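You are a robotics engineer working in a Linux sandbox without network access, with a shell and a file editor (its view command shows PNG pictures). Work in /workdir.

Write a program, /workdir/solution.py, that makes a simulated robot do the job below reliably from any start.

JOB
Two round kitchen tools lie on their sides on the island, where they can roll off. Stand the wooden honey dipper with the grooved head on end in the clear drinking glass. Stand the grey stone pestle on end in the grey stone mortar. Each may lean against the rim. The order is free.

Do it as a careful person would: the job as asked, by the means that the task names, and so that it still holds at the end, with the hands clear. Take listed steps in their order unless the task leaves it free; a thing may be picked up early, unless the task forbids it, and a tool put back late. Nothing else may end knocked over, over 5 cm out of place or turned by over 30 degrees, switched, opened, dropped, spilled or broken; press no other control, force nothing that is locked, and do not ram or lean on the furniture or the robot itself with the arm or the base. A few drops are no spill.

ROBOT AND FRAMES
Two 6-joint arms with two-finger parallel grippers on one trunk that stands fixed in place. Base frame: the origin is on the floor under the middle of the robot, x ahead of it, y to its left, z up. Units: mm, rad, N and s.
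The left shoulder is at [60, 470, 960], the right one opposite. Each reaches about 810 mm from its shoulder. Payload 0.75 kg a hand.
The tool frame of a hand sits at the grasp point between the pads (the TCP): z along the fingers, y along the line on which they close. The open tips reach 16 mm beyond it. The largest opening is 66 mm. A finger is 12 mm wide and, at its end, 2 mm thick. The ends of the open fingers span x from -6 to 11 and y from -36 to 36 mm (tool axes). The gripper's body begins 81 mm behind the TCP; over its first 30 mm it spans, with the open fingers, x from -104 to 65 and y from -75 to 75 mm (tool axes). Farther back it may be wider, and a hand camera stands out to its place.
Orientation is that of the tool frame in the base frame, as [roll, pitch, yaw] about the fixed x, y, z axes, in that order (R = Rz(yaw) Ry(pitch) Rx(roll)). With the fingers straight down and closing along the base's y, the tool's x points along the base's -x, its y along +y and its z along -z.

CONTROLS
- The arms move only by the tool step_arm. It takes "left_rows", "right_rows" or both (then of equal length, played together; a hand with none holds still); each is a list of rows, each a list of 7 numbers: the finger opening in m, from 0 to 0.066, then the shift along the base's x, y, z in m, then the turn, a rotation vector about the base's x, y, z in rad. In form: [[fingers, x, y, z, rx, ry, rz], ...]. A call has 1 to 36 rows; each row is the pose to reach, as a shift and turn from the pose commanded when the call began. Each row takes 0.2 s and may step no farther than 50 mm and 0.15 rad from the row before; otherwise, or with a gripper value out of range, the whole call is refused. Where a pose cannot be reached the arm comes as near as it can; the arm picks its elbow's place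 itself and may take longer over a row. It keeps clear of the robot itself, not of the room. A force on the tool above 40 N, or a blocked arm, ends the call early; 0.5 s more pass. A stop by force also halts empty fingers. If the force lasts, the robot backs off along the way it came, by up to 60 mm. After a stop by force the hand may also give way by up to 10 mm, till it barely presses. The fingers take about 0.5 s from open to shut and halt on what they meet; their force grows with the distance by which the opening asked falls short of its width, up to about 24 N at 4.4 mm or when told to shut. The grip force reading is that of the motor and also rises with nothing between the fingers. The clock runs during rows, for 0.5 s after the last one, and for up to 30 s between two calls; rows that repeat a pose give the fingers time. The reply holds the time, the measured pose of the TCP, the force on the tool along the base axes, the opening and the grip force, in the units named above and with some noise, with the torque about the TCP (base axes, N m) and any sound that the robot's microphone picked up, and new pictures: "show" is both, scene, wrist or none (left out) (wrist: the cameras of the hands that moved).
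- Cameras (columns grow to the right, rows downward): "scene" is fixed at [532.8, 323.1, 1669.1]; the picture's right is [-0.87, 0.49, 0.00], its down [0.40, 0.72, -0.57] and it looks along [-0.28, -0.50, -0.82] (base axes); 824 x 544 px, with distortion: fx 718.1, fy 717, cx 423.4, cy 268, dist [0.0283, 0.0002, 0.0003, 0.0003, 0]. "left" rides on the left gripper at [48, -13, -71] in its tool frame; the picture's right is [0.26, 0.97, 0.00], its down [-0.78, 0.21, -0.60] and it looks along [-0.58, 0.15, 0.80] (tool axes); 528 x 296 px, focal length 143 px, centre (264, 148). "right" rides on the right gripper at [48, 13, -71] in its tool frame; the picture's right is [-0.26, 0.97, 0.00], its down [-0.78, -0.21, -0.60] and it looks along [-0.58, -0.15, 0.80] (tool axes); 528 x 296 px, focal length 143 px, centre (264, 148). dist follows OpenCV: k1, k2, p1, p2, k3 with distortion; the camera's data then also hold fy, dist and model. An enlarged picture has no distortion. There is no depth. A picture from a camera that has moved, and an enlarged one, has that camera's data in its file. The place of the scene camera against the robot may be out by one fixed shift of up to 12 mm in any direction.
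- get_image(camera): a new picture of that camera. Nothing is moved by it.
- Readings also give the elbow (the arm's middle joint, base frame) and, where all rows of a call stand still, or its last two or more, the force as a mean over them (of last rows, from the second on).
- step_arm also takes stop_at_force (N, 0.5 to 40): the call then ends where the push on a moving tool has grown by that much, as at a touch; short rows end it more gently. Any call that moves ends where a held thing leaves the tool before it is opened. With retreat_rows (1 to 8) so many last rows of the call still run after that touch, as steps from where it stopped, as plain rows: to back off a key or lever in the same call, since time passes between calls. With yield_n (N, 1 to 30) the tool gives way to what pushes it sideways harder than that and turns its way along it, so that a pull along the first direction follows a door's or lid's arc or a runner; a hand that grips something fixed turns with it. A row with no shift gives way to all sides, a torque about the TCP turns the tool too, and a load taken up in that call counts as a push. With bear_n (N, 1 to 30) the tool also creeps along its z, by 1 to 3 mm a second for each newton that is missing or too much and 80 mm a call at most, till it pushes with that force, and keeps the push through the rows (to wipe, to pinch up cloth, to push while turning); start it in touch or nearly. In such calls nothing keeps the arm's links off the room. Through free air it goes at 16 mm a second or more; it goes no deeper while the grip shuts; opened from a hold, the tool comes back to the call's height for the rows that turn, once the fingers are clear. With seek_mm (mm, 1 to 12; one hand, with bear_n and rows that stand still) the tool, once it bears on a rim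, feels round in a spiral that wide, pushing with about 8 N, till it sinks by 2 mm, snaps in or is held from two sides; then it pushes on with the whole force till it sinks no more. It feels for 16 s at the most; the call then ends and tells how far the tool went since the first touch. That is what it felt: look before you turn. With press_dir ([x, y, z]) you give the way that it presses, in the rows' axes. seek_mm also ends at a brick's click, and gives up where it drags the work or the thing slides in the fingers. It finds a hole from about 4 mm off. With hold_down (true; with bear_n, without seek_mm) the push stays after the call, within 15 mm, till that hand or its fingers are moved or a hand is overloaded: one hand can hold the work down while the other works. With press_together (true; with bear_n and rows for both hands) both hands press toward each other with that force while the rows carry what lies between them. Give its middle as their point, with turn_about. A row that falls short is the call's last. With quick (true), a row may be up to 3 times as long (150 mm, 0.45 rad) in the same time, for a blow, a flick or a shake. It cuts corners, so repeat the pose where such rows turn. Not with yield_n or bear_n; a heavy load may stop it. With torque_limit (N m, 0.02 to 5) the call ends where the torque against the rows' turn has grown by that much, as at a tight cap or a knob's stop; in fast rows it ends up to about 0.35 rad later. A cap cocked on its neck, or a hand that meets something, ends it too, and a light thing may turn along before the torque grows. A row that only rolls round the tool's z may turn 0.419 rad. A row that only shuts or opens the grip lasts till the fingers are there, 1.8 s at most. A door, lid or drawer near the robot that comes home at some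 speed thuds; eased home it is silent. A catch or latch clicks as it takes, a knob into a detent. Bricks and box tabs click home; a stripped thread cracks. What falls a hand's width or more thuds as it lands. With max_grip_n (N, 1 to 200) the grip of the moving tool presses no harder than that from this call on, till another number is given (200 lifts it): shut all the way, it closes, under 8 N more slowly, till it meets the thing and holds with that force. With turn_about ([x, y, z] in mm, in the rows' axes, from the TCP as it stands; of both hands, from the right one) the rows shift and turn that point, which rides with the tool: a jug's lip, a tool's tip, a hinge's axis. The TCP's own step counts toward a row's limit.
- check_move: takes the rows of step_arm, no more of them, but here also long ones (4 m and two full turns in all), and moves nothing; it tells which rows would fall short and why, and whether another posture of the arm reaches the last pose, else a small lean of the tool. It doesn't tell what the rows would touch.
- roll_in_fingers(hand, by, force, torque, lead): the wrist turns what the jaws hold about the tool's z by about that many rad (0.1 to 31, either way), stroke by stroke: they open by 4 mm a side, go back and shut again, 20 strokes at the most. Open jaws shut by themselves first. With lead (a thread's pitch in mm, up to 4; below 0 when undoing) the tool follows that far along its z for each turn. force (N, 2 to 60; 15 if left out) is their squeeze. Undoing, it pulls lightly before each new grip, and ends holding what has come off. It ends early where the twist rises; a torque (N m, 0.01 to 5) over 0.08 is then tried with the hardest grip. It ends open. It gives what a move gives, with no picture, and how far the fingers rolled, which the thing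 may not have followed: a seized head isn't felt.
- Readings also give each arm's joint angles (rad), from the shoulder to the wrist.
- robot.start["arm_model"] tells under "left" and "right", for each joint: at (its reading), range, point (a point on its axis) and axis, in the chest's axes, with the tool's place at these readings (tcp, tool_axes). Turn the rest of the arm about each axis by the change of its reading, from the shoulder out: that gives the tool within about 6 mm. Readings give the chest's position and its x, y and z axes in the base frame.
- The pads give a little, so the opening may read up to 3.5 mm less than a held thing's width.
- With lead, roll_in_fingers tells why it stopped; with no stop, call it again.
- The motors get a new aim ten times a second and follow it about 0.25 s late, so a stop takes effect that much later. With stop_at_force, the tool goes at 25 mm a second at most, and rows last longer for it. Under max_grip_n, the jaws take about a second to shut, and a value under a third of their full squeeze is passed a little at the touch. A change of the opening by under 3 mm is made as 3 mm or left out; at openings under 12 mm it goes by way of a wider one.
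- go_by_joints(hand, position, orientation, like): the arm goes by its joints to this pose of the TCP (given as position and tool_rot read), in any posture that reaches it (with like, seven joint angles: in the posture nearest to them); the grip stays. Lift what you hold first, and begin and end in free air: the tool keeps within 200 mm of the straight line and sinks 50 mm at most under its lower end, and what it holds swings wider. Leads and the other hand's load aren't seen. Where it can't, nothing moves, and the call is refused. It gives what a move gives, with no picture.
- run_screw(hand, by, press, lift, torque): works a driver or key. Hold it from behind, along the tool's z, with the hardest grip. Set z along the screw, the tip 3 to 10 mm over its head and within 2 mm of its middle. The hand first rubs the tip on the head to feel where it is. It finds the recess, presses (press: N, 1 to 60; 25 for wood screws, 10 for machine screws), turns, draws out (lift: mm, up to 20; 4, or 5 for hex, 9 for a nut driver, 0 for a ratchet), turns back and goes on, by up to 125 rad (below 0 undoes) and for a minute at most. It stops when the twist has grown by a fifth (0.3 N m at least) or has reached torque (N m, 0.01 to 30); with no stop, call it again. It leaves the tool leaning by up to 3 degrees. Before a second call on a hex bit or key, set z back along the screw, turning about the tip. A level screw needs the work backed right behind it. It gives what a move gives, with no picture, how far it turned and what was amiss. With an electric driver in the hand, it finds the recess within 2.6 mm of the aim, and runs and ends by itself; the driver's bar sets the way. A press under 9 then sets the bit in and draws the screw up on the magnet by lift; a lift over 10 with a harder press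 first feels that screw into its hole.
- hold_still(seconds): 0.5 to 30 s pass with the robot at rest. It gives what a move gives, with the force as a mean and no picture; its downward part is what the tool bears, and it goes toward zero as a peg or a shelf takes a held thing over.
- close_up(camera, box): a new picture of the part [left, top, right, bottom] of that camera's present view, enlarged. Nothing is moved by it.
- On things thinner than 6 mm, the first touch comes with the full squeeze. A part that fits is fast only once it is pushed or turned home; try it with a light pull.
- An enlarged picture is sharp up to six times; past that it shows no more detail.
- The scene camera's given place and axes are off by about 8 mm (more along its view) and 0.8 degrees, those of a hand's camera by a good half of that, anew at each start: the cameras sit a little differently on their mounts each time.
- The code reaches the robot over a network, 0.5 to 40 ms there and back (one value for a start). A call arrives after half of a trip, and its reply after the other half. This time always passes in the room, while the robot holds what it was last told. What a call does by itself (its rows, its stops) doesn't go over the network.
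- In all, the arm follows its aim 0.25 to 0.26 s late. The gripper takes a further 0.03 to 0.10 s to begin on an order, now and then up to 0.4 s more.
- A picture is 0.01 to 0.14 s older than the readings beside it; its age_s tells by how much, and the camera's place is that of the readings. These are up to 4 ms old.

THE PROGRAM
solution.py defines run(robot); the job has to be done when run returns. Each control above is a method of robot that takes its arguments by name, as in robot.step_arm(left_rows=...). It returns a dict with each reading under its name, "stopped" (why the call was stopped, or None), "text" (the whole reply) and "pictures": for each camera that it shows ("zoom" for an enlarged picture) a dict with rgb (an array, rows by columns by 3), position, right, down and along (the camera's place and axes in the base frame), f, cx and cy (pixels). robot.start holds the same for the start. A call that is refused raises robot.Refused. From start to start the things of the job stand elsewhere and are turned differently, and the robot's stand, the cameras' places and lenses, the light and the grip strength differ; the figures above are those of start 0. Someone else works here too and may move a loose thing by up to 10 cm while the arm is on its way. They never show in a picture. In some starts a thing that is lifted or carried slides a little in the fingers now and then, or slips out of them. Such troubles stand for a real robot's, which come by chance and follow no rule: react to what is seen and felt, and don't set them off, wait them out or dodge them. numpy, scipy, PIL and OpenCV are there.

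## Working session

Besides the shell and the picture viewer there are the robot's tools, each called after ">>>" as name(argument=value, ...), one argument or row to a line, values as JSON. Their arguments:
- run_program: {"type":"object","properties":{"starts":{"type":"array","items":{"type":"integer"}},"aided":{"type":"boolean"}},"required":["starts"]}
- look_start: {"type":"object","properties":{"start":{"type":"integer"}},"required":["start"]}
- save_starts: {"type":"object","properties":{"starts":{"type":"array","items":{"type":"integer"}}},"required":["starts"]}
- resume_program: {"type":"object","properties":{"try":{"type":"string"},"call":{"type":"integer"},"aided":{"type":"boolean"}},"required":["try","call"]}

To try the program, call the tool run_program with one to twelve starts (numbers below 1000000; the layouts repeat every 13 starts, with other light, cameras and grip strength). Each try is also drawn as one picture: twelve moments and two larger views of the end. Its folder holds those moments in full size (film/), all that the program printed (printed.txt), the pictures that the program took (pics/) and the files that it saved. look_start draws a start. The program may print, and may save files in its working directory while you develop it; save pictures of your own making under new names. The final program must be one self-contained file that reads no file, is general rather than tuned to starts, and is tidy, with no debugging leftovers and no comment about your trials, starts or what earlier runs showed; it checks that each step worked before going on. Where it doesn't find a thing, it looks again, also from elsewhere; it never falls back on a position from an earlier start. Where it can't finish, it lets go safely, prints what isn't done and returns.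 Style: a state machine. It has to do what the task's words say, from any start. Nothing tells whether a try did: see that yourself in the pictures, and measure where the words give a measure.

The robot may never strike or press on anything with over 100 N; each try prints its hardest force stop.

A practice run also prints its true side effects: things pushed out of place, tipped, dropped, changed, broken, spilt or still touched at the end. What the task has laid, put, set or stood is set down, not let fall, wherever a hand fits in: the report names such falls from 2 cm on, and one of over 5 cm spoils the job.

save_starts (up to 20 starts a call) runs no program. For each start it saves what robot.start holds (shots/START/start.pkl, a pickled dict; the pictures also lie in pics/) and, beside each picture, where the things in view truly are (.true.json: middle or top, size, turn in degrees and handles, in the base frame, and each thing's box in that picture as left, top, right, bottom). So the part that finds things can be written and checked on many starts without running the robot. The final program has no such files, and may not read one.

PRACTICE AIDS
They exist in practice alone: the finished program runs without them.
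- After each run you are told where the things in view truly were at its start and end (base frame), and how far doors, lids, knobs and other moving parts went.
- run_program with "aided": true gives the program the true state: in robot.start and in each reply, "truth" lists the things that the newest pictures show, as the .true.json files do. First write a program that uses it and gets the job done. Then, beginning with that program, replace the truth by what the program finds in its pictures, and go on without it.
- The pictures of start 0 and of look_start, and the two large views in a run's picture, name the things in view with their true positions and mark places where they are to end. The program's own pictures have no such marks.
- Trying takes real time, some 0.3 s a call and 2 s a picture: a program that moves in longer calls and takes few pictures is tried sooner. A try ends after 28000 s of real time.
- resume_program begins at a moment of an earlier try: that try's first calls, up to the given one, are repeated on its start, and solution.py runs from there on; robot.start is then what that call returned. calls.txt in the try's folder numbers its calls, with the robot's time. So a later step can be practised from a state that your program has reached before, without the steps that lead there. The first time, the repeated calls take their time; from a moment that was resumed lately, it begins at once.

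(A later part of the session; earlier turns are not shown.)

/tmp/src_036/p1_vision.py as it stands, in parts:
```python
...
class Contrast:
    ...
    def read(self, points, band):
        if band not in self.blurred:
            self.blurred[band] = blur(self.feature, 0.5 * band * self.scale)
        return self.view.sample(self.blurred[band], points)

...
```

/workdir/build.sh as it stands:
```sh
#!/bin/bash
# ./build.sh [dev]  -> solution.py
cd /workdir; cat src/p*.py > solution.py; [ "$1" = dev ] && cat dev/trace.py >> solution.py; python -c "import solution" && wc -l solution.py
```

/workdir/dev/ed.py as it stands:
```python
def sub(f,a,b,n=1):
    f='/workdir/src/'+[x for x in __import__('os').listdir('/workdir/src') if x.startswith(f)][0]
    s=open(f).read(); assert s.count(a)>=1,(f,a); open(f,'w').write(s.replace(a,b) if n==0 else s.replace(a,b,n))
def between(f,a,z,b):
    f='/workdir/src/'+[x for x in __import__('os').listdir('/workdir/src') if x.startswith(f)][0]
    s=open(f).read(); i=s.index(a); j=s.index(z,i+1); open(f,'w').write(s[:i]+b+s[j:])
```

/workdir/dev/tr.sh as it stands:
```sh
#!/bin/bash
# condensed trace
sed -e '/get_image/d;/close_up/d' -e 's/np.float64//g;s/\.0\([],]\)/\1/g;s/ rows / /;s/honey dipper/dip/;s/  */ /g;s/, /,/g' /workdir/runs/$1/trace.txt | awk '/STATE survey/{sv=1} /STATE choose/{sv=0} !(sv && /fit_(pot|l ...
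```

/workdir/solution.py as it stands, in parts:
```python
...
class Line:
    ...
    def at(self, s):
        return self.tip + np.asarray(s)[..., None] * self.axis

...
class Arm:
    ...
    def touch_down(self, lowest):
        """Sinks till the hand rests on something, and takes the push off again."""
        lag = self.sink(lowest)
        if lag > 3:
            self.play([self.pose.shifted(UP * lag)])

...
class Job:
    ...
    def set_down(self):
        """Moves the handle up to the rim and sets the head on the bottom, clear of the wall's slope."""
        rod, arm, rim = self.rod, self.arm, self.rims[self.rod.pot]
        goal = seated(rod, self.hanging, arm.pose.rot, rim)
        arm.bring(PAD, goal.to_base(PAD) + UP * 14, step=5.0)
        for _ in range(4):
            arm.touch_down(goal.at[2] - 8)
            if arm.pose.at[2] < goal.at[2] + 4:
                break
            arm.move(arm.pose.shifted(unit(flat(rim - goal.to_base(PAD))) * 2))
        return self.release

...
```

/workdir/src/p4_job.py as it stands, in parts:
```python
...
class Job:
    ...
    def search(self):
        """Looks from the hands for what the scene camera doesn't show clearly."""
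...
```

>>> run_program(
  starts=[7,1,9,2,20],
  aided=true,
)

```text
start 7: the program ran to its end; ended at 172 s after 120 calls; force stops 0; side effects: none; picture: runs/039_start7/film.png
truly, at the start (base frame, mm): honey dipper middle [334.0, 138.0, 912.0], turned 30.0 degrees; pestle middle [364.0, -210.0, 919.0], turned 54.0 degrees; mortar top [511.0, -9.0, 924.0], turned -95.0 degrees; tumbler middle [528.0, 190.0, 946.0], turned -35.0 degrees; mortar middle [511.0, -9.0, 945.0], turned -95.0 degrees; piece of bread middle [649.0, -5.0, 980.0]; piece of bread middle [649.0, -24.0, 961.0]; piece of bread middle [664.0, 26.0, 974.0]; piece of bread middle [664.0, -42.0, 971.0]; piece of bread middle [649.0, 9.0, 950.0]; piece of bread middle [659.0, -35.0, 953.0]; piece of bread middle [691.0, 58.0, 977.0]; piece of bread middle [673.0, -25.0, 968.0]; piece of bread middle [683.0, 51.0, 956.0]; piece of bread middle [684.0, -54.0, 956.0]; piece of bread middle [687.0, 1.0, 981.0]
truly, at the end (base frame, mm): honey dipper middle [334.0, 138.0, 912.0], turned 30.0 degrees; pestle middle [474.0, -25.0, 997.0], turned 28.0 degrees; mortar top [511.0, -9.0, 924.0], turned -95.0 degrees; parsley sprig middle [562.0, -428.0, 909.0], turned 94.0 degrees; tumbler middle [528.0, 190.0, 946.0], turned -35.0 degrees; parsley sprig middle [612.0, -385.0, 909.0], turned 86.0 degrees
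The pestle stands in the mortar.
NOT DONE: the honey dipper is not seen standing in the glass (no room or reach to take it).
{'pes': 18} cpu 25

start 1: the program ran to its end; ended at 93 s after 63 calls; force stops 0; side effects: none; picture: runs/039_start1/film.png
truly, at the start (base frame, mm): honey dipper middle [312.0, 85.0, 912.0], turned -65.0 degrees; pestle middle [316.0, -134.0, 919.0], turned 82.0 degrees; mortar top [514.0, -23.0, 924.0], turned -30.0 degrees; tumbler middle [465.0, 162.0, 946.0], turned -35.0 degrees; mortar middle [514.0, -23.0, 945.0], turned -30.0 degrees; piece of bread middle [649.0, -6.0, 980.0]; piece of bread middle [664.0, 26.0, 974.0]; piece of bread middle [687.0, 1.0, 981.0]; piece of bread middle [691.0, 58.0, 977.0]
truly, at the end (base frame, mm): honey dipper middle [312.0, 85.0, 912.0], turned -65.0 degrees; pestle middle [492.0, -56.0, 993.0], turned 45.0 degrees; mortar top [514.0, -23.0, 924.0], turned -30.0 degrees; parsley sprig middle [562.0, -428.0, 909.0], turned 94.0 degrees; tumbler middle [465.0, 162.0, 946.0], turned -35.0 degrees; parsley sprig middle [612.0, -385.0, 909.0], turned 86.0 degrees
The pestle stands in the mortar.
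NOT DONE: the honey dipper is not seen standing in the glass (no room or reach to take it).
{'pes': 32} cpu 15

start 9: the program ran to its end; ended at 107 s after 77 calls; force stops 0; side effects: none; picture: runs/039_start9/film.png
truly, at the start (base frame, mm): honey dipper middle [406.0, -46.0, 912.0], turned -124.0 degrees; tumbler top [542.0, 172.0, 912.0], turned 173.0 degrees; pestle middle [409.0, -324.0, 919.0], turned -15.0 degrees; mortar top [556.0, -72.0, 924.0], turned -152.0 degrees; mortar middle [556.0, -72.0, 945.0], turned -152.0 degrees; tumbler middle [542.0, 172.0, 946.0], turned 173.0 degrees; piece of bread middle [699.0, -55.0, 980.0]; piece of bread middle [699.0, -74.0, 961.0]; piece of bread middle [714.0, -92.0, 971.0]; piece of bread middle [705.0, -53.0, 961.0]
truly, at the end (base frame, mm): honey dipper middle [406.0, -46.0, 912.0], turned -124.0 degrees; tumbler top [542.0, 172.0, 912.0], turned 173.0 degrees; pestle middle [526.0, -87.0, 986.0], turned 38.0 degrees; mortar top [556.0, -72.0, 924.0], turned -152.0 degrees; parsley sprig middle [612.0, -478.0, 909.0], turned 94.0 degrees
The pestle stands in the mortar.
NOT DONE: the honey dipper is not seen standing in the glass (no room or reach to take it).
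{'pes': 42} cpu 17

start 2: the program ran to its end; ended at 117 s after 77 calls; force stops 0; side effects: none; picture: runs/039_start2/film.png
truly, at the start (base frame, mm): honey dipper middle [351.0, 64.0, 912.0], turned -82.0 degrees; pestle middle [357.0, -243.0, 919.0], turned -59.0 degrees; mortar top [510.0, -115.0, 924.0], turned 103.0 degrees; tumbler middle [448.0, 91.0, 946.0], turned 138.0 degrees; mortar middle [510.0, -115.0, 945.0], turned 103.0 degrees; parsley sprig middle [562.0, -428.0, 909.0], turned 94.0 degrees; piece of bread middle [649.0, -5.0, 980.0]; parsley sprig middle [612.0, -385.0, 909.0], turned 86.0 degrees; piece of bread middle [649.0, -24.0, 961.0]; piece of bread middle [655.0, -3.0, 961.0]; piece of bread middle [664.0, 26.0, 974.0]; piece of bread middle [664.0, -42.0, 971.0]; piece of bread middle [673.0, -25.0, 968.0]; piece of bread middle [691.0, 58.0, 977.0]; piece of bread middle [683.0, 51.0, 956.0]; piece of bread middle [687.0, 1.0, 981.0]
truly, at the end (base frame, mm): honey dipper middle [351.0, 64.0, 912.0], turned -82.0 degrees; tumbler top [448.0, 91.0, 912.0], turned 138.0 degrees; pestle middle [540.0, -96.0, 997.0], turned -139.0 degrees; mortar top [510.0, -115.0, 924.0], turned 103.0 degrees; parsley sprig middle [562.0, -428.0, 909.0], turned 94.0 degrees
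The pestle stands in the mortar.
NOT DONE: the honey dipper is not seen standing in the glass (no room or reach to take it).
{'pes': 23} cpu 23

start 20: the program ran to its end; ended at 172 s after 118 calls; force stops 0; side effects: none; picture: runs/039_start20/film.png
truly, at the start (base frame, mm): honey dipper middle [334.0, 138.0, 912.0], turned 30.0 degrees; pestle middle [364.0, -210.0, 919.0], turned 54.0 degrees; mortar top [511.0, -9.0, 924.0], turned -95.0 degrees; mortar middle [511.0, -9.0, 945.0], turned -95.0 degrees; tumbler middle [528.0, 190.0, 946.0], turned -35.0 degrees; piece of bread middle [649.0, -5.0, 980.0]; piece of bread middle [664.0, -42.0, 971.0]; piece of bread middle [649.0, 9.0, 950.0]; piece of bread middle [659.0, -35.0, 953.0]; piece of bread middle [673.0, -25.0, 968.0]; piece of bread middle [664.0, 26.0, 974.0]; piece of bread middle [655.0, 34.0, 950.0]; piece of bread middle [684.0, -54.0, 956.0]; piece of bread middle [687.0, 1.0, 981.0]; piece of bread middle [694.0, -7.0, 964.0]; piece of bread middle [702.0, -45.0, 968.0]
truly, at the end (base frame, mm): honey dipper middle [334.0, 138.0, 912.0], turned 30.0 degrees; pestle middle [472.0, -20.0, 997.0], turned 21.0 degrees; mortar top [511.0, -9.0, 924.0], turned -95.0 degrees; parsley sprig middle [562.0, -428.0, 909.0], turned 94.0 degrees; tumbler middle [528.0, 190.0, 946.0], turned -35.0 degrees; parsley sprig middle [612.0, -385.0, 909.0], turned 86.0 degrees
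The pestle stands in the mortar.
NOT DONE: the honey dipper is not seen standing in the glass (no room or reach to take it).
{'pes': 19} cpu 25
```

```bash
cd /workdir && python dev/sum.py 039
```

```text
1 |pes lat1/.93 f4 s126t72/0.88 L26[11,2,9] L25[10,1,8] S[-5,2,-8] <o13,9 z22.5 l29> rel(touch) <o13,8 z20.0 l28>
2 |pes lat3/.93 f-3 s124t33/0.93 L17[-0,2,6] L12[-0,3,6] L13[-1,4,8] S[-3,2,-7] <o15,-5 z21.2 l21> rel(touch) <o15,-5 z21.2 l21>
20 |pes lat-1/.92 f3 s128t88/0.81 |pes lat-1/.93 f3 s107t26/0.93 L5[6,6,2] L14[4,4,1] L14[3,4,1] S[0,1,1] <o22,-3 z20.9 l17> rel(touch) <o22,-4 z20.5 l19>
7 |pes lat-3/.93 f3 s132t89/0.78 |pes lat-0/.94 f3 s105t29/0.93 L1[6,4,2] L16[4,3,1] L15[4,3,1] S[0,0,0] <o23,-3 z21.2 l18> rel(touch) <o23,-3 z20.2 l18>
9 |pes lat0/.93 f-4 s127t75/0.82 L20[-2,1,3] L25[-1,0,5] L23[-2,1,4] S[0,-0,0] <o-4,-6 z29.1 l47> rel(touch) <o-5,-7 z21.4 l43>
```

```bash
cd /workdir && dev/tr.sh 039_start9 | awk '/STATE lift pes/{p=1} /STATE survey/{if(p)exit} p'; dev/tr.sh 039_start7 | awk '/STATE lift pes/{p=1} /STATE survey/{if(p)exit} p' | head -12
```

```text
STATE lift pestle bias [-4,5,0]
 31 t 47.9 r 8 [0,-2,-0,82] -> [309.4,-320.8,1014.5] F [1.7,1.6,-13] op 26.6 
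 fit 9 fit_held pestle [344,-332,976] yaw -19 lean 43 s 127 z0 1 tilt 75 sup 0.82 err [-12,-3,-12]
STATE carry pestle bias [-4,5,0]
 33 t 56.1 r 36 [0,189,205,138] -> [499.4,-114.7,1154.1] F [-20.1,-16.3,-17.5] op 26.6 
 34 t 58.2 r 8 [0,12,13,-5] -> [520.5,-95.9,1127.8] F [13.7,11.9,2.4] op 26.6 
STATE line_up pestle bias [-4,5,0]
 fit 10 fit_held pestle [529,-89,1075] yaw 35 lean 12 s 128 z0 1 tilt 67 sup 0.66 err [-4,-4,0]
 fit 11 fit_pot mortar [544,-72,990] sup 0.85 err [-12,0]
 hangoff [-4,3,0] 4.0
 fit 12 fit_hanging pestle [531,-84,1078] yaw 34 lean 20 s 127 z0 0 tilt 74 sup 0.9 err [-2,1,3]
 37 t 62.9 r 12 [0,-2,-3,3] -> [512.5,-103.5,1155.7] F [-2.6,-2,-0.4] op 26.6 
 fit 13 fit_held pestle [533,-85,1110] yaw 40 lean 31 s 128 z0 0 tilt 79 sup 0.6 err [4,1,6]
 fit 14 fit_pot mortar [545,-72,990] sup 0.78 err [-11,-0]
 hangoff [-1,3,0] 5.0
 fit 15 fit_hanging pestle [528,-86,1108] yaw 42 lean 25 s 128 z0 1 tilt 73 sup 0.91 err [-1,0,5]
STATE lower pestle bias [-4,5,0]
 40 t 65.5 r 3 [0,-5,-5,-6] -> [514.6,-101.8,1124] F [21.6,19.2,8.7] op 26.6 
 resid [2,3,-6]
 41 t 67.1 r 5 [0,-0,-2,-27] -> [512.2,-105.8,1097.3] F [20.7,17.2,4.8] op 26.6 
 resid [-2,-2,0]
 42 t 68.6 r 5 [0,5,4,-44] -> [511.8,-105.6,1067.6] F [10.5,8.2,4.2] op 26.6 
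 resid [-2,-2,-6]
 fit 16 fit_held pestle [529,-95,1020] yaw 39 lean 24 s 127 z0 1 tilt 73 sup 0.72 err [3,-7,4]
 fit 17 fit_pot mortar [544,-72,990] sup 0.84 err [-12,0]
 hangoff [-4,7,0] 7.0
 fit 18 fit_hanging pestle [524,-87,1019] yaw 43 lean 23 s 127 z0 1 tilt 72 sup 0.9 err [-2,1,4]
STATE sound pestle bias [-4,5,0]
 45 t 71.3 r 3 [0,0,-0,-5] -> [512.5,-105.2,1065.1] F [7.9,6.4,3.4] op 26.6 
 46 t 72.5 r 3 [0,0,-0,-5] -> [512,-105.2,1060.5] F [8,5.8,3.5] op 26.6 
 47 t 73.6 r 3 [0,0,0,-5] -> [511.7,-105.8,1054.8] F [10.2,5.8,3.2] op 26.6 
 48 t 74.7 r 3 [0,0,0,-5] -> [511.7,-106,1051] F [9,5.5,2.5] op 26.6 
 49 t 75.8 r 3 [0,0,0,-5] -> [511.7,-105.5,1047.4] F [7.1,5,3.8] op 26.6 
 50 t 77.1 r 3 [0,-0,0,-5] -> [511.9,-105.5,1044] F [7.5,7.2,4.9] op 26.6 
 51 t 78.2 r 3 [0,0,0,-5] -> [512.7,-105.4,1043.6] F [11.1,10.5,9.4] op 26.6 
 52 t 78.9 r 1 [0,0,0,6] -> [511.6,-106.2,1043] F [-4.7,-2.8,-4.1] op 26.6 
 53 t 80.2 r 4 [0,-2,-1,37] -> [512.1,-105.7,1059] F [1.1,1.9,-10.6] op 26.6 
 sounded [0,-0,0]
STATE set_down pestle bias [-4,5,0]
 54 t 81.6 r 4 [0,-12,-11,-5] -> [501.3,-115.3,1058.1] F [19.6,17.1,1] op 26.6 
 resid [0,0,1]
 55 t 82.7 r 3 [0,0,-0,-5] -> [501.2,-115.5,1057.2] F [19.3,16.2,1.6] op 26.6 
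 56 t 83.8 r 3 [0,0,0,-5] -> [501.4,-115.2,1055] F [18.5,13.9,3.2] op 26.6 
 57 t 84.9 r 3 [0,0,0,-5] -> [501.7,-115.3,1054] F [20.7,15.6,3.3] op 26.6 
 58 t 85.6 r 1 [0,0,0,7] -> [499.8,-116.5,1053.6] F [1.3,1.1,-10.6] op 26.6 
 59 t 86.5 r 2 [0,5,4,-16] -> [500.4,-115.2,1053.2] F [-14,-10.6,-8.5] op 26.6 
 60 t 87.6 r 3 [0,-1,-1,-8] -> [500.9,-115.3,1050.2] F [3.2,3.2,4.6] op 26.6 
 61 t 88.8 r 3 [0,0,0,-5] -> [501.4,-114.8,1048] F [3.4,3.7,5.9] op 26.6 
 62 t 89.9 r 3 [0,0,0,-5] -> [502,-114.8,1044.7] F [7.4,7.3,5.9] op 26.6 
 63 t 91.0 r 3 [0,0,0,-5] -> [502.1,-114.7,1041.5] F [10.5,8.7,8.7] op 26.6 
 64 t 92.1 r 3 [0,0,0,-5] -> [502.1,-114.6,1039.1] F [9.8,7.5,9] op 26.6 
 65 t 93.2 r 3 [0,0,0,-4] -> [502.5,-114.5,1036.3] F [10.8,8.9,10] op 26.6 
 66 t 93.9 r 1 [0,0,0,4] -> [502,-114.9,1035.8] F [-3.9,-1.9,-0.1] op 26.6 
 TRUE before off -4 side -6 z 29.1 lean 47
STATE release pestle bias [-4,5,0]
 68 t 95.2 r 3 [32,0,0,0] -> [500.4,-116.3,1033.6] F [-2.8,-1.6,0.3] op 31.5 
 69 t 96.4 r 2 [45,0,0,0] -> [500.8,-117.1,1033.2] F [-3.5,-2.9,2.3] op 44.5 
 70 t 98.7 r 9 [45,-38,-31,80] -> [467.7,-143.6,1098.2] F [13,9.7,3.7] op 44.5 
 TRUE after off -5 side -7 z 21.4 lean 43
STATE lift pestle bias [15,-13,0]
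 28 t 43.9 r 9 [0,-2,-2,98] -> [389.9,-255.7,1024.7] F [1.2,0.7,-11.1] op 26.9 
 fit 9 fit_held pestle [406,-234,975] yaw 56 lean 28 s 132 z0 0 tilt 89 sup 0.78 err [-1,-1,1]
STATE carry pestle bias [15,-13,0]
STATE lay_down pestle bias [15,-13,0]
 30 t 48.2 r 16 [0,33,51,-11] -> [426.7,-204.8,1028.5] F [1.8,0.2,3.3] op 26.9 
 31 t 51.7 r 15 [0,-35,-50,-73] -> [389.6,-253.4,948.7] F [13.1,8.5,-1.4] op 26.9 
 32 t 52.9 r 3 [0,-1,-0,-18] -> [388.7,-254.4,941.9] F [0,-1.8,6.6] op 26.9 
 33 t 54.0 r 3 [0,0,-0,-5] -> [389.6,-253.7,937.7] F [0.1,0.7,6.7] op 26.9 
 34 t 55.1 r 3 [0,0,0,-5] -> [389.7,-254.1,933.3] F [-0.7,-0.7,6.4] op 26.9 
 35 t 56.3 r 3 [0,0,0,-5] -> [389.5,-254.3,927.8] F [-0.4,0.1,7.1] op 26.9 
 36 t 57.4 r 3 [0,0,0,-5] -> [389.9,-254.4,923] F [0.9,0.3,6.3] op 26.9 
```

```bash
cd /workdir && cat > t47.py <<'E'
import glob,re,numpy as np
for run in sorted(glob.glob('runs/027_*')+glob.glob('runs/036_*')+glob.glob('runs/039_*')+glob.glob('runs/04?_*')):
    try: T=open(run+'/trace.txt').read().split('\n')
    except: continue
    on=False
    for l in T:
        if l.startswith('STATE set_down pes'): on=True; goal=None; zs=[]
        elif on:
            m=re.search(r'-> \[(\S+), (\S+), (\S+)\]',l)
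            if m: z=float(m[3]); zs.append(z)
            elif 'resid' in l and goal is None: goal=z-eval(l.split('resid')[1])[2]-14
            elif 'TRUE before' in l:
                if goal: print(run[5:],np.round(np.array(zs)-goal).astype(int).tolist(),l[13:])
                on=False
E
python t47.py
```

```text
027_start73 [12, 11, 7, 3, -1, -1, -2]  off 21 side 1 z 18.9 lean 17
027_start74 [22, 20, 18, 16]  off 24 side 8 z 26.2 lean 18
027_start75 [17, 15, 11, 4, -1, -1, -2]  off 29 side 1 z 16.3 lean 10
027_start80 [18, 18, 16, 14, 9, 5, 3, 3, 2]  off 14 side -3 z 20.9 lean 23
027_start81 [20, 17, 15, 11, 7, 3, 2, 2]  off 22 side -2 z 20.5 lean 19
027_start82 [15, 15, 12, 8, 3, 3, 2]  off 21 side 3 z 19.4 lean 15
027_start83 [16, 16, 12, 7, 4, 3, 3]  off 14 side 5 z 20.5 lean 22
027_start84 [21, 18, 14, 12, 7, 7, 7]  off 23 side 7 z 20.9 lean 17
027_start85 [19, 15, 14, 13]  off 24 side 0 z 21.7 lean 12
027_start87 [23, 20, 18, 16, 14, 10, 9, 8]  off 18 side 4 z 20.9 lean 23
027_start88 [16, 16, 15, 9, 6, 3, 3, 2]  off 20 side 4 z 19.9 lean 17
027_start90 [20, 16, 14, 12, 7, 5, 5, 5]  off 23 side 7 z 20.9 lean 17
036_start120 [13, 13, 12, 7, 4, -1, -2, -2]  off 35 side -5 z 15.6 lean 3
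036_start121 [14, 15, 15, 9, 7, 3, 2, 2]  off 14 side 4 z 20.9 lean 23
036_start122 [15, 14, 9, 6, 3, 3, 2]  off 20 side 0 z 20.5 lean 22
036_start123 [14, 11, 5, 0, -1, -3, -7, -7]  off 8 side -4 z 21.0 lean 28
036_start124 [20, 16, 13, 4, -2, -7]  off 10 side 6 z 38.5 lean 35
036_start125 [14, 14, 11, 10, 6, 1, 0, 0]  off 17 side 3 z 20.8 lean 20
036_start126 [21, 22, 21, 19, 17, 14, 8, 7, 7]  off 18 side -1 z 20.7 lean 25
036_start127 [8, 4, 1, -1, -1, 1]  off 27 side 5 z 22.2 lean 9
036_start128 [15, 13, 8, 5, 5, 5]  off 20 side 1 z 25.2 lean 18
036_start129 [9, 4, 1, 0, 0]  off 27 side -6 z 20.2 lean 9
036_start130 [16, 16, 15, 10, 7, 2, 2, 1]  off 15 side -6 z 20.5 lean 22
036_start131 [12, 8, 5, 0, 0, 0]  off 19 side 8 z 21.5 lean 22
039_start1 [9, 4, 2, 0, 0, 0]  off 13 side 9 z 22.5 lean 29
039_start2 [17, 15, 10, 6, 3, 0, -2, -2]  off 15 side -5 z 21.2 lean 21
039_start20 [20, 18, 17, 15, 18, 19, 14, 11, 11, 11]  off 22 side -3 z 20.9 lean 17
039_start7 [20, 18, 17, 15, 16, 17, 14, 11, 11, 11]  off 23 side -3 z 21.2 lean 18
039_start9 [15, 14, 12, 11, 10, 10, 7, 5, 2, -2, -4, -7, -7]  off -4 side -6 z 29.1 lean 47
```

```bash
cd /workdir && python - <<'E'
import sys; sys.path.insert(0,'dev')
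from ed import *
sub('p4','arm.touch_down(goal.at[2] - 8)','arm.touch_down(goal.at[2] - (8 if rod.wooden else 4))')
E
./build.sh; awk 'length>110 {print FILENAME": "FNR}' src/*.py; python -m pyflakes solution.py 2>&1 | head; grep -n -i -E "start [0-9]|trial|debug|truth|open\(|TODO" solution.py; rm -rf /tmp/src_040; cp -r src /tmp/src_040; md5sum solution.py
```

```text
1536 solution.py
python3.13: No module named pyflakes
341:            trial = z + 0.5 * (leaders - z) + 0.7 * (rng.permutation(z) - rng.permutation(z))
342:            gained = merit(trial, band)
344:            z[better], merits[better] = trial[better], gained[better]
464122e96b4d935bd33b1c8241fc76f3  solution.py
```

>>> run_program(
  starts=[132,133,134,135,136,137,138,139,140,141,142,143],
)

```text
start 132: the program ran to its end; ended at 183 s after 137 calls; force stops 0; side effects: none; picture: runs/040_start132/film.png
truly, at the start (base frame, mm): honey dipper middle [351.0, 64.0, 912.0], turned -82.0 degrees; tumbler top [448.0, 91.0, 912.0], turned 138.0 degrees; pestle middle [357.0, -243.0, 919.0], turned -59.0 degrees; tumbler middle [448.0, 91.0, 946.0], turned 138.0 degrees; mortar middle [510.0, -115.0, 945.0], turned 103.0 degrees; piece of bread middle [649.0, -5.0, 980.0]; piece of bread middle [649.0, -24.0, 961.0]; piece of bread middle [664.0, -42.0, 971.0]; piece of bread middle [655.0, -3.0, 961.0]; piece of bread middle [664.0, 26.0, 974.0]; parsley sprig middle [612.0, -385.0, 909.0], turned 86.0 degrees; piece of bread middle [673.0, -25.0, 968.0]; piece of bread middle [691.0, 58.0, 977.0]; piece of bread middle [687.0, 1.0, 981.0]; piece of bread middle [683.0, 51.0, 956.0]; piece of bread middle [702.0, -45.0, 968.0]
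truly, at the end (base frame, mm): honey dipper middle [454.0, 71.0, 976.0], turned 106.0 degrees; tumbler top [448.0, 91.0, 912.0], turned 138.0 degrees; pestle middle [471.0, -107.0, 997.0], turned -29.0 degrees; parsley sprig middle [562.0, -428.0, 909.0], turned 94.0 degrees; parsley sprig middle [612.0, -385.0, 909.0], turned 86.0 degrees
The pestle stands in the mortar.
The honey dipper stands in the glass.

start 133: the program ran to its end; ended at 308 s after 226 calls; force stops 0; side effects: none; picture: runs/040_start133/film.png
truly, at the start (base frame, mm): honey dipper middle [390.0, -23.0, 912.0], turned 75.0 degrees; tumbler top [508.0, 120.0, 912.0], turned 24.0 degrees; pestle middle [332.0, -272.0, 919.0], turned -32.0 degrees; mortar top [521.0, -172.0, 924.0], turned 58.0 degrees; mortar middle [521.0, -172.0, 945.0], turned 58.0 degrees; tumbler middle [508.0, 120.0, 946.0], turned 24.0 degrees; parsley sprig middle [562.0, -478.0, 909.0], turned 94.0 degrees; piece of bread middle [649.0, -56.0, 980.0]; piece of bread middle [664.0, -92.0, 971.0]; piece of bread middle [659.0, -85.0, 953.0]; piece of bread middle [655.0, -16.0, 950.0]; piece of bread middle [649.0, -41.0, 950.0]; piece of bread middle [664.0, -24.0, 974.0]; parsley sprig middle [612.0, -435.0, 909.0], turned 86.0 degrees; piece of bread middle [673.0, -75.0, 968.0]; piece of bread middle [684.0, -104.0, 956.0]
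truly, at the end (base frame, mm): honey dipper middle [479.0, 107.0, 978.0], turned 30.0 degrees; tumbler top [508.0, 120.0, 912.0], turned 24.0 degrees; pestle middle [495.0, -199.0, 998.0], turned 49.0 degrees; mortar top [521.0, -172.0, 924.0], turned 58.0 degrees; parsley sprig middle [562.0, -478.0, 909.0], turned 94.0 degrees; parsley sprig middle [612.0, -435.0, 909.0], turned 86.0 degrees; mortar middle [521.0, -172.0, 945.0], turned 58.0 degrees
lift: stopped in row 9 (right hand): the held thing left the tool; the commanded pose is now the measured one
lift: stopped in row 1 (right hand): the held thing left the tool; the commanded pose is now the measured one
draw_out: stopped in row 4 (right hand): the held thing left the tool; the commanded pose is now the measured one
The pestle stands in the mortar.
The honey dipper stands in the glass.

start 134: the program ran to its end; ended at 174 s after 122 calls; force stops 0; side effects: none; picture: runs/040_start134/film.png
truly, at the start (base frame, mm): honey dipper middle [352.0, -10.0, 912.0], turned -57.0 degrees; pestle middle [334.0, -329.0, 919.0], turned -113.0 degrees; mortar top [515.0, -195.0, 924.0], turned -67.0 degrees; mortar middle [515.0, -195.0, 945.0], turned -67.0 degrees; piece of bread middle [649.0, -124.0, 961.0]; piece of bread middle [649.0, -105.0, 980.0]; piece of bread middle [664.0, -142.0, 971.0]; piece of bread middle [655.0, -103.0, 961.0]; piece of bread middle [673.0, -125.0, 968.0]; parsley sprig middle [612.0, -485.0, 909.0], turned 86.0 degrees; piece of bread middle [684.0, -154.0, 956.0]; piece of bread middle [664.0, -74.0, 974.0]; piece of bread middle [687.0, -99.0, 981.0]; piece of bread middle [702.0, -145.0, 968.0]; piece of bread middle [691.0, -127.0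, 952.0]; piece of bread middle [694.0, -107.0, 964.0]
truly, at the end (base frame, mm): honey dipper middle [530.0, 62.0, 978.0], turned 138.0 degrees; pestle middle [490.0, -164.0, 997.0], turned -62.0 degrees; mortar top [515.0, -195.0, 924.0], turned -67.0 degrees; parsley sprig middle [562.0, -528.0, 909.0], turned 94.0 degrees; mortar middle [515.0, -195.0, 945.0], turned -67.0 degrees; parsley sprig middle [612.0, -485.0, 909.0], turned 86.0 degrees
The pestle stands in the mortar.
The honey dipper stands in the glass.

start 135: the program ran to its end; ended at 200 s after 142 calls; force stops 0; side effects: none; picture: runs/040_start135/film.png
truly, at the start (base frame, mm): honey dipper middle [385.0, -18.0, 912.0], turned -40.0 degrees; tumbler top [414.0, 127.0, 912.0], turned -53.0 degrees; pestle middle [379.0, -175.0, 919.0], turned 64.0 degrees; mortar top [526.0, -177.0, 924.0], turned 5.0 degrees; tumbler middle [414.0, 127.0, 946.0], turned -53.0 degrees; mortar middle [526.0, -177.0, 945.0], turned 5.0 degrees; piece of bread middle [649.0, -56.0, 980.0]; piece of bread middle [649.0, -74.0, 961.0]; piece of bread middle [655.0, -53.0, 961.0]; piece of bread middle [664.0, -92.0, 971.0]; piece of bread middle [664.0, -24.0, 974.0]; piece of bread middle [673.0, -75.0, 968.0]; piece of bread middle [691.0, 8.0, 977.0]
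truly, at the end (base frame, mm): honey dipper middle [429.0, 106.0, 980.0], turned 134.0 degrees; tumbler top [414.0, 127.0, 912.0], turned -53.0 degrees; pestle middle [561.0, -170.0, 997.0], turned -164.0 degrees; mortar top [526.0, -177.0, 924.0], turned 5.0 degrees; parsley sprig middle [562.0, -478.0, 909.0], turned 94.0 degrees; tumbler middle [414.0, 127.0, 946.0], turned -53.0 degrees; parsley sprig middle [612.0, -435.0, 909.0], turned 86.0 degrees; mortar middle [526.0, -177.0, 945.0], turned 5.0 degrees
The pestle stands in the mortar.
The honey dipper stands in the glass.

start 136: the program ran to its end; ended at 187 s after 142 calls; force stops 0; side effects: none; picture: runs/040_start136/film.png
truly, at the start (base frame, mm): honey dipper middle [322.0, 40.0, 912.0], turned -114.0 degrees; tumbler top [460.0, 131.0, 912.0], turned 162.0 degrees; pestle middle [320.0, -180.0, 919.0], turned 69.0 degrees; mortar top [500.0, -223.0, 924.0], turned 72.0 degrees; tumbler middle [460.0, 131.0, 946.0], turned 162.0 degrees; mortar middle [500.0, -223.0, 945.0], turned 72.0 degrees; piece of bread middle [649.0, -6.0, 980.0]; parsley sprig middle [562.0, -428.0, 909.0], turned 94.0 degrees; piece of bread middle [649.0, -24.0, 961.0]; piece of bread middle [655.0, -3.0, 961.0]; piece of bread middle [664.0, 26.0, 974.0]; parsley sprig middle [612.0, -385.0, 909.0], turned 86.0 degrees; piece of bread middle [664.0, -42.0, 971.0]; piece of bread middle [673.0, -25.0, 968.0]; piece of bread middle [687.0, 1.0, 981.0]; piece of bread middle [691.0, 58.0, 977.0]
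truly, at the end (base frame, mm): honey dipper middle [479.0, 112.0, 981.0], turned 126.0 degrees; tumbler top [460.0, 131.0, 912.0], turned 162.0 degrees; pestle middle [460.0, -228.0, 997.0], turned 10.0 degrees; mortar top [500.0, -223.0, 924.0], turned 72.0 degrees; parsley sprig middle [562.0, -428.0, 909.0], turned 94.0 degrees; mortar middle [500.0, -223.0, 945.0], turned 72.0 degrees; parsley sprig middle [612.0, -385.0, 909.0], turned 86.0 degrees; tumbler middle [460.0, 131.0, 946.0], turned 162.0 degrees
The pestle stands in the mortar.
The honey dipper stands in the glass.

start 137: the program ran to its end; ended at 201 s after 136 calls; force stops 0; side effects: none; picture: runs/040_start137/film.png
truly, at the start (base frame, mm): honey dipper middle [334.0, 138.0, 912.0], turned 30.0 degrees; tumbler top [528.0, 190.0, 912.0], turned -35.0 degrees; pestle middle [364.0, -210.0, 919.0], turned 54.0 degrees; mortar top [511.0, -9.0, 924.0], turned -95.0 degrees; tumbler middle [528.0, 190.0, 946.0], turned -35.0 degrees; mortar middle [511.0, -9.0, 945.0], turned -95.0 degrees; piece of bread middle [649.0, -6.0, 980.0]; piece of bread middle [655.0, 34.0, 950.0]; piece of bread middle [664.0, -42.0, 971.0]; piece of bread middle [664.0, 26.0, 974.0]; piece of bread middle [649.0, 9.0, 950.0]; piece of bread middle [673.0, -25.0, 968.0]; piece of bread middle [691.0, 58.0, 977.0]; piece of bread middle [683.0, 51.0, 956.0]; piece of bread middle [684.0, -54.0, 956.0]; piece of bread middle [687.0, 1.0, 981.0]
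truly, at the end (base frame, mm): honey dipper middle [537.0, 167.0, 978.0], turned 110.0 degrees; tumbler top [528.0, 190.0, 912.0], turned -34.0 degrees; pestle middle [485.0, -38.0, 993.0], turned 46.0 degrees; mortar top [511.0, -9.0, 924.0], turned -95.0 degrees; parsley sprig middle [562.0, -428.0, 909.0], turned 94.0 degrees; parsley sprig middle [612.0, -385.0, 909.0], turned 86.0 degrees; tumbler middle [528.0, 190.0, 946.0], turned -34.0 degrees
The pestle stands in the mortar.
The honey dipper stands in the glass.

start 138: the program ran to its end; ended at 365 s after 245 calls; force stops 0; side effects: none; picture: runs/040_start138/film.png
truly, at the start (base frame, mm): honey dipper middle [357.0, 44.0, 912.0], turned 113.0 degrees; tumbler top [456.0, 203.0, 912.0], turned -49.0 degrees; pestle middle [347.0, -105.0, 919.0], turned 19.0 degrees; mortar top [460.0, -262.0, 924.0], turned 160.0 degrees; mortar middle [460.0, -262.0, 945.0], turned 160.0 degrees; tumbler middle [456.0, 203.0, 946.0], turned -49.0 degrees; parsley sprig middle [562.0, -428.0, 909.0], turned 94.0 degrees; piece of bread middle [649.0, -24.0, 961.0]; piece of bread middle [649.0, -5.0, 980.0]; piece of bread middle [664.0, -42.0, 971.0]; piece of bread middle [659.0, -35.0, 953.0]; parsley sprig middle [612.0, -385.0, 909.0], turned 86.0 degrees; piece of bread middle [649.0, 9.0, 950.0]; piece of bread middle [655.0, 34.0, 950.0]; piece of bread middle [664.0, 26.0, 974.0]; piece of bread middle [673.0, -25.0, 968.0]
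truly, at the end (base frame, mm): honey dipper middle [484.0, 201.0, 979.0], turned -175.0 degrees; tumbler top [456.0, 203.0, 912.0], turned -50.0 degrees; pestle middle [484.0, -235.0, 996.0], turned -138.0 degrees; mortar middle [460.0, -262.0, 945.0], turned 160.0 degrees; tumbler middle [456.0, 203.0, 946.0], turned -50.0 degrees; parsley sprig middle [562.0, -428.0, 909.0], turned 94.0 degrees; parsley sprig middle [612.0, -385.0, 909.0], turned 86.0 degrees
aim: the pestle is not under the hand
lift: stopped in row 9 (right hand): the held thing left the tool; the commanded pose is now the measured one
draw_out: stopped in row 4 (right hand): the held thing left the tool; the commanded pose is now the measured one
The pestle stands in the mortar.
The honey dipper stands in the glass.

start 139: the program ran to its end; ended at 294 s after 198 calls; force stops 0; side effects: none; picture: runs/040_start139/film.png
truly, at the start (base frame, mm): honey dipper middle [406.0, -46.0, 912.0], turned -124.0 degrees; tumbler top [542.0, 172.0, 912.0], turned 173.0 degrees; pestle middle [409.0, -324.0, 919.0], turned -15.0 degrees; mortar top [556.0, -72.0, 924.0], turned -152.0 degrees; mortar middle [556.0, -72.0, 945.0], turned -152.0 degrees; tumbler middle [542.0, 172.0, 946.0], turned 173.0 degrees; piece of bread middle [699.0, -56.0, 980.0]; piece of bread middle [699.0, -74.0, 961.0]; piece of bread middle [714.0, -92.0, 971.0]; piece of bread middle [705.0, -53.0, 961.0]; piece of bread middle [723.0, -75.0, 968.0]; piece of bread middle [714.0, -24.0, 974.0]
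truly, at the end (base frame, mm): honey dipper middle [563.0, 156.0, 979.0], turned 136.0 degrees; pestle middle [518.0, -58.0, 997.0], turned -26.0 degrees; mortar top [556.0, -72.0, 924.0], turned -152.0 degrees; parsley sprig middle [612.0, -478.0, 909.0], turned 94.0 degrees
draw_out: stopped in row 7 (right hand): the held thing left the tool; the commanded pose is now the measured one
lift: stopped in row 9 (left hand): the held thing left the tool; the commanded pose is now the measured one
The pestle stands in the mortar.
The honey dipper stands in the glass.

start 140: the program ran to its end; ended at 160 s after 120 calls; force stops 0; side effects: none; picture: runs/040_start140/film.png
truly, at the start (base frame, mm): honey dipper middle [346.0, 98.0, 912.0], turned -172.0 degrees; pestle middle [344.0, -273.0, 919.0], turned 113.0 degrees; mortar top [498.0, -226.0, 924.0], turned 152.0 degrees; mortar middle [498.0, -226.0, 945.0], turned 152.0 degrees; tumbler middle [465.0, -30.0, 946.0], turned -82.0 degrees; parsley sprig middle [562.0, -478.0, 909.0], turned 94.0 degrees; parsley sprig middle [612.0, -435.0, 909.0], turned 86.0 degrees; piece of bread middle [649.0, -74.0, 961.0]; piece of bread middle [664.0, -92.0, 971.0]; piece of bread middle [649.0, -55.0, 980.0]; piece of bread middle [655.0, -53.0, 961.0]; piece of bread middle [673.0, -75.0, 968.0]; piece of bread middle [684.0, -104.0, 956.0]
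truly, at the end (base frame, mm): honey dipper middle [469.0, -52.0, 978.0], turned 107.0 degrees; tumbler top [465.0, -30.0, 912.0], turned -82.0 degrees; pestle middle [461.0, -208.0, 997.0], turned -23.0 degrees; mortar top [498.0, -226.0, 924.0], turned 152.0 degrees; parsley sprig middle [562.0, -478.0, 909.0], turned 94.0 degrees; mortar middle [498.0, -226.0, 945.0], turned 152.0 degrees; parsley sprig middle [612.0, -435.0, 909.0], turned 86.0 degrees
The pestle stands in the mortar.
The honey dipper stands in the glass.

start 141: the program ran to its end; ended at 187 s after 127 calls; force stops 0; side effects: none; picture: runs/040_start141/film.png
truly, at the start (base frame, mm): honey dipper middle [368.0, -36.0, 912.0], turned -57.0 degrees; pestle middle [504.0, -203.0, 919.0], turned -173.0 degrees; mortar top [547.0, -323.0, 924.0], turned 101.0 degrees; mortar middle [547.0, -323.0, 945.0], turned 101.0 degrees; tumbler middle [509.0, -59.0, 946.0], turned 88.0 degrees; parsley sprig middle [612.0, -478.0, 909.0], turned 94.0 degrees
truly, at the end (base frame, mm): honey dipper middle [502.0, -29.0, 978.0], turned -68.0 degrees; pestle middle [582.0, -320.0, 997.0], turned -165.0 degrees; mortar middle [547.0, -323.0, 945.0], turned 101.0 degrees; parsley sprig middle [612.0, -478.0, 909.0], turned 94.0 degrees
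The pestle stands in the mortar.
The honey dipper stands in the glass.

start 142: the program ran to its end; ended at 170 s after 117 calls; force stops 0; side effects: none; picture: runs/040_start142/film.png
truly, at the start (base frame, mm): honey dipper middle [400.0, 25.0, 912.0], turned -20.0 degrees; tumbler top [484.0, 202.0, 912.0], turned 40.0 degrees; pestle middle [327.0, -296.0, 919.0], turned 58.0 degrees; mortar middle [529.0, -254.0, 945.0], turned -25.0 degrees; tumbler middle [484.0, 202.0, 946.0], turned 40.0 degrees; parsley sprig middle [562.0, -478.0, 909.0], turned 94.0 degrees; parsley sprig middle [612.0, -435.0, 909.0], turned 86.0 degrees; piece of bread middle [664.0, -92.0, 971.0]; piece of bread middle [649.0, -56.0, 980.0]; piece of bread middle [684.0, -104.0, 956.0]; piece of bread middle [673.0, -75.0, 968.0]; piece of bread middle [702.0, -95.0, 968.0]; piece of bread middle [655.0, -16.0, 950.0]; bunch of parsley middle [724.0, -439.0, 934.0], turned 76.0 degrees; piece of bread middle [664.0, -24.0, 974.0]; piece of bread middle [687.0, -49.0, 981.0]
truly, at the end (base frame, mm): honey dipper middle [498.0, 187.0, 976.0], turned 121.0 degrees; pestle middle [496.0, -277.0, 997.0], turned 20.0 degrees; mortar top [529.0, -254.0, 924.0], turned -25.0 degrees; parsley sprig middle [562.0, -478.0, 909.0], turned 94.0 degrees; mortar middle [529.0, -254.0, 945.0], turned -25.0 degrees; tumbler middle [484.0, 202.0, 946.0], turned 40.0 degrees; parsley sprig middle [612.0, -435.0, 909.0], turned 86.0 degrees
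The pestle stands in the mortar.
The honey dipper stands in the glass.

start 143: the program ran to its end; ended at 187 s after 128 calls; force stops 0; side effects: none; picture: runs/040_start143/film.png
truly, at the start (base frame, mm): honey dipper middle [346.0, 33.0, 912.0], turned 94.0 degrees; tumbler top [529.0, 34.0, 912.0], turned -7.0 degrees; pestle middle [391.0, -225.0, 919.0], turned 57.0 degrees; mortar top [535.0, -214.0, 924.0], turned -172.0 degrees; mortar middle [535.0, -214.0, 945.0], turned -172.0 degrees; tumbler middle [529.0, 34.0, 946.0], turned -7.0 degrees; piece of bread middle [699.0, -55.0, 980.0]; piece of bread middle [699.0, -74.0, 961.0]; piece of bread middle [714.0, -92.0, 971.0]; piece of bread middle [723.0, -75.0, 968.0]; piece of bread middle [714.0, -24.0, 974.0]
truly, at the end (base frame, mm): honey dipper middle [507.0, 13.0, 977.0], turned 37.0 degrees; tumbler top [529.0, 34.0, 912.0], turned -7.0 degrees; pestle middle [571.0, -217.0, 998.0], turned -174.0 degrees; mortar middle [535.0, -214.0, 945.0], turned -171.0 degrees; parsley sprig middle [612.0, -478.0, 909.0], turned 94.0 degrees
line_up: the honey dipper is not seen in the fingers
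The pestle stands in the mortar.
The honey dipper stands in the glass.
```

```bash
cd /workdir && cp solution.py /tmp/solution_040.py; ls runs/040_start132/film | tail -4; python - <<'E'
import glob,cv2,numpy as np,os
T=[]
for s in range(132,144):
    f=sorted(glob.glob(f'/workdir/runs/040_start{s}/pics/*_scene.png'))[-1]; im=cv2.imread(f)[150:520,130:760].copy()
    cv2.putText(im,str(s),(8,30),0,1,(0,255,255),2); T.append(cv2.resize(im,(520,305),interpolation=cv2.INTER_AREA))
cv2.imwrite('/tmp/m.png',np.vstack([np.hstack(T[i:i+3]) for i in range(0,12,3)]))
E
```

```text
08_125s.png
09_151s.png
10_169s.png
11_183s.png
```

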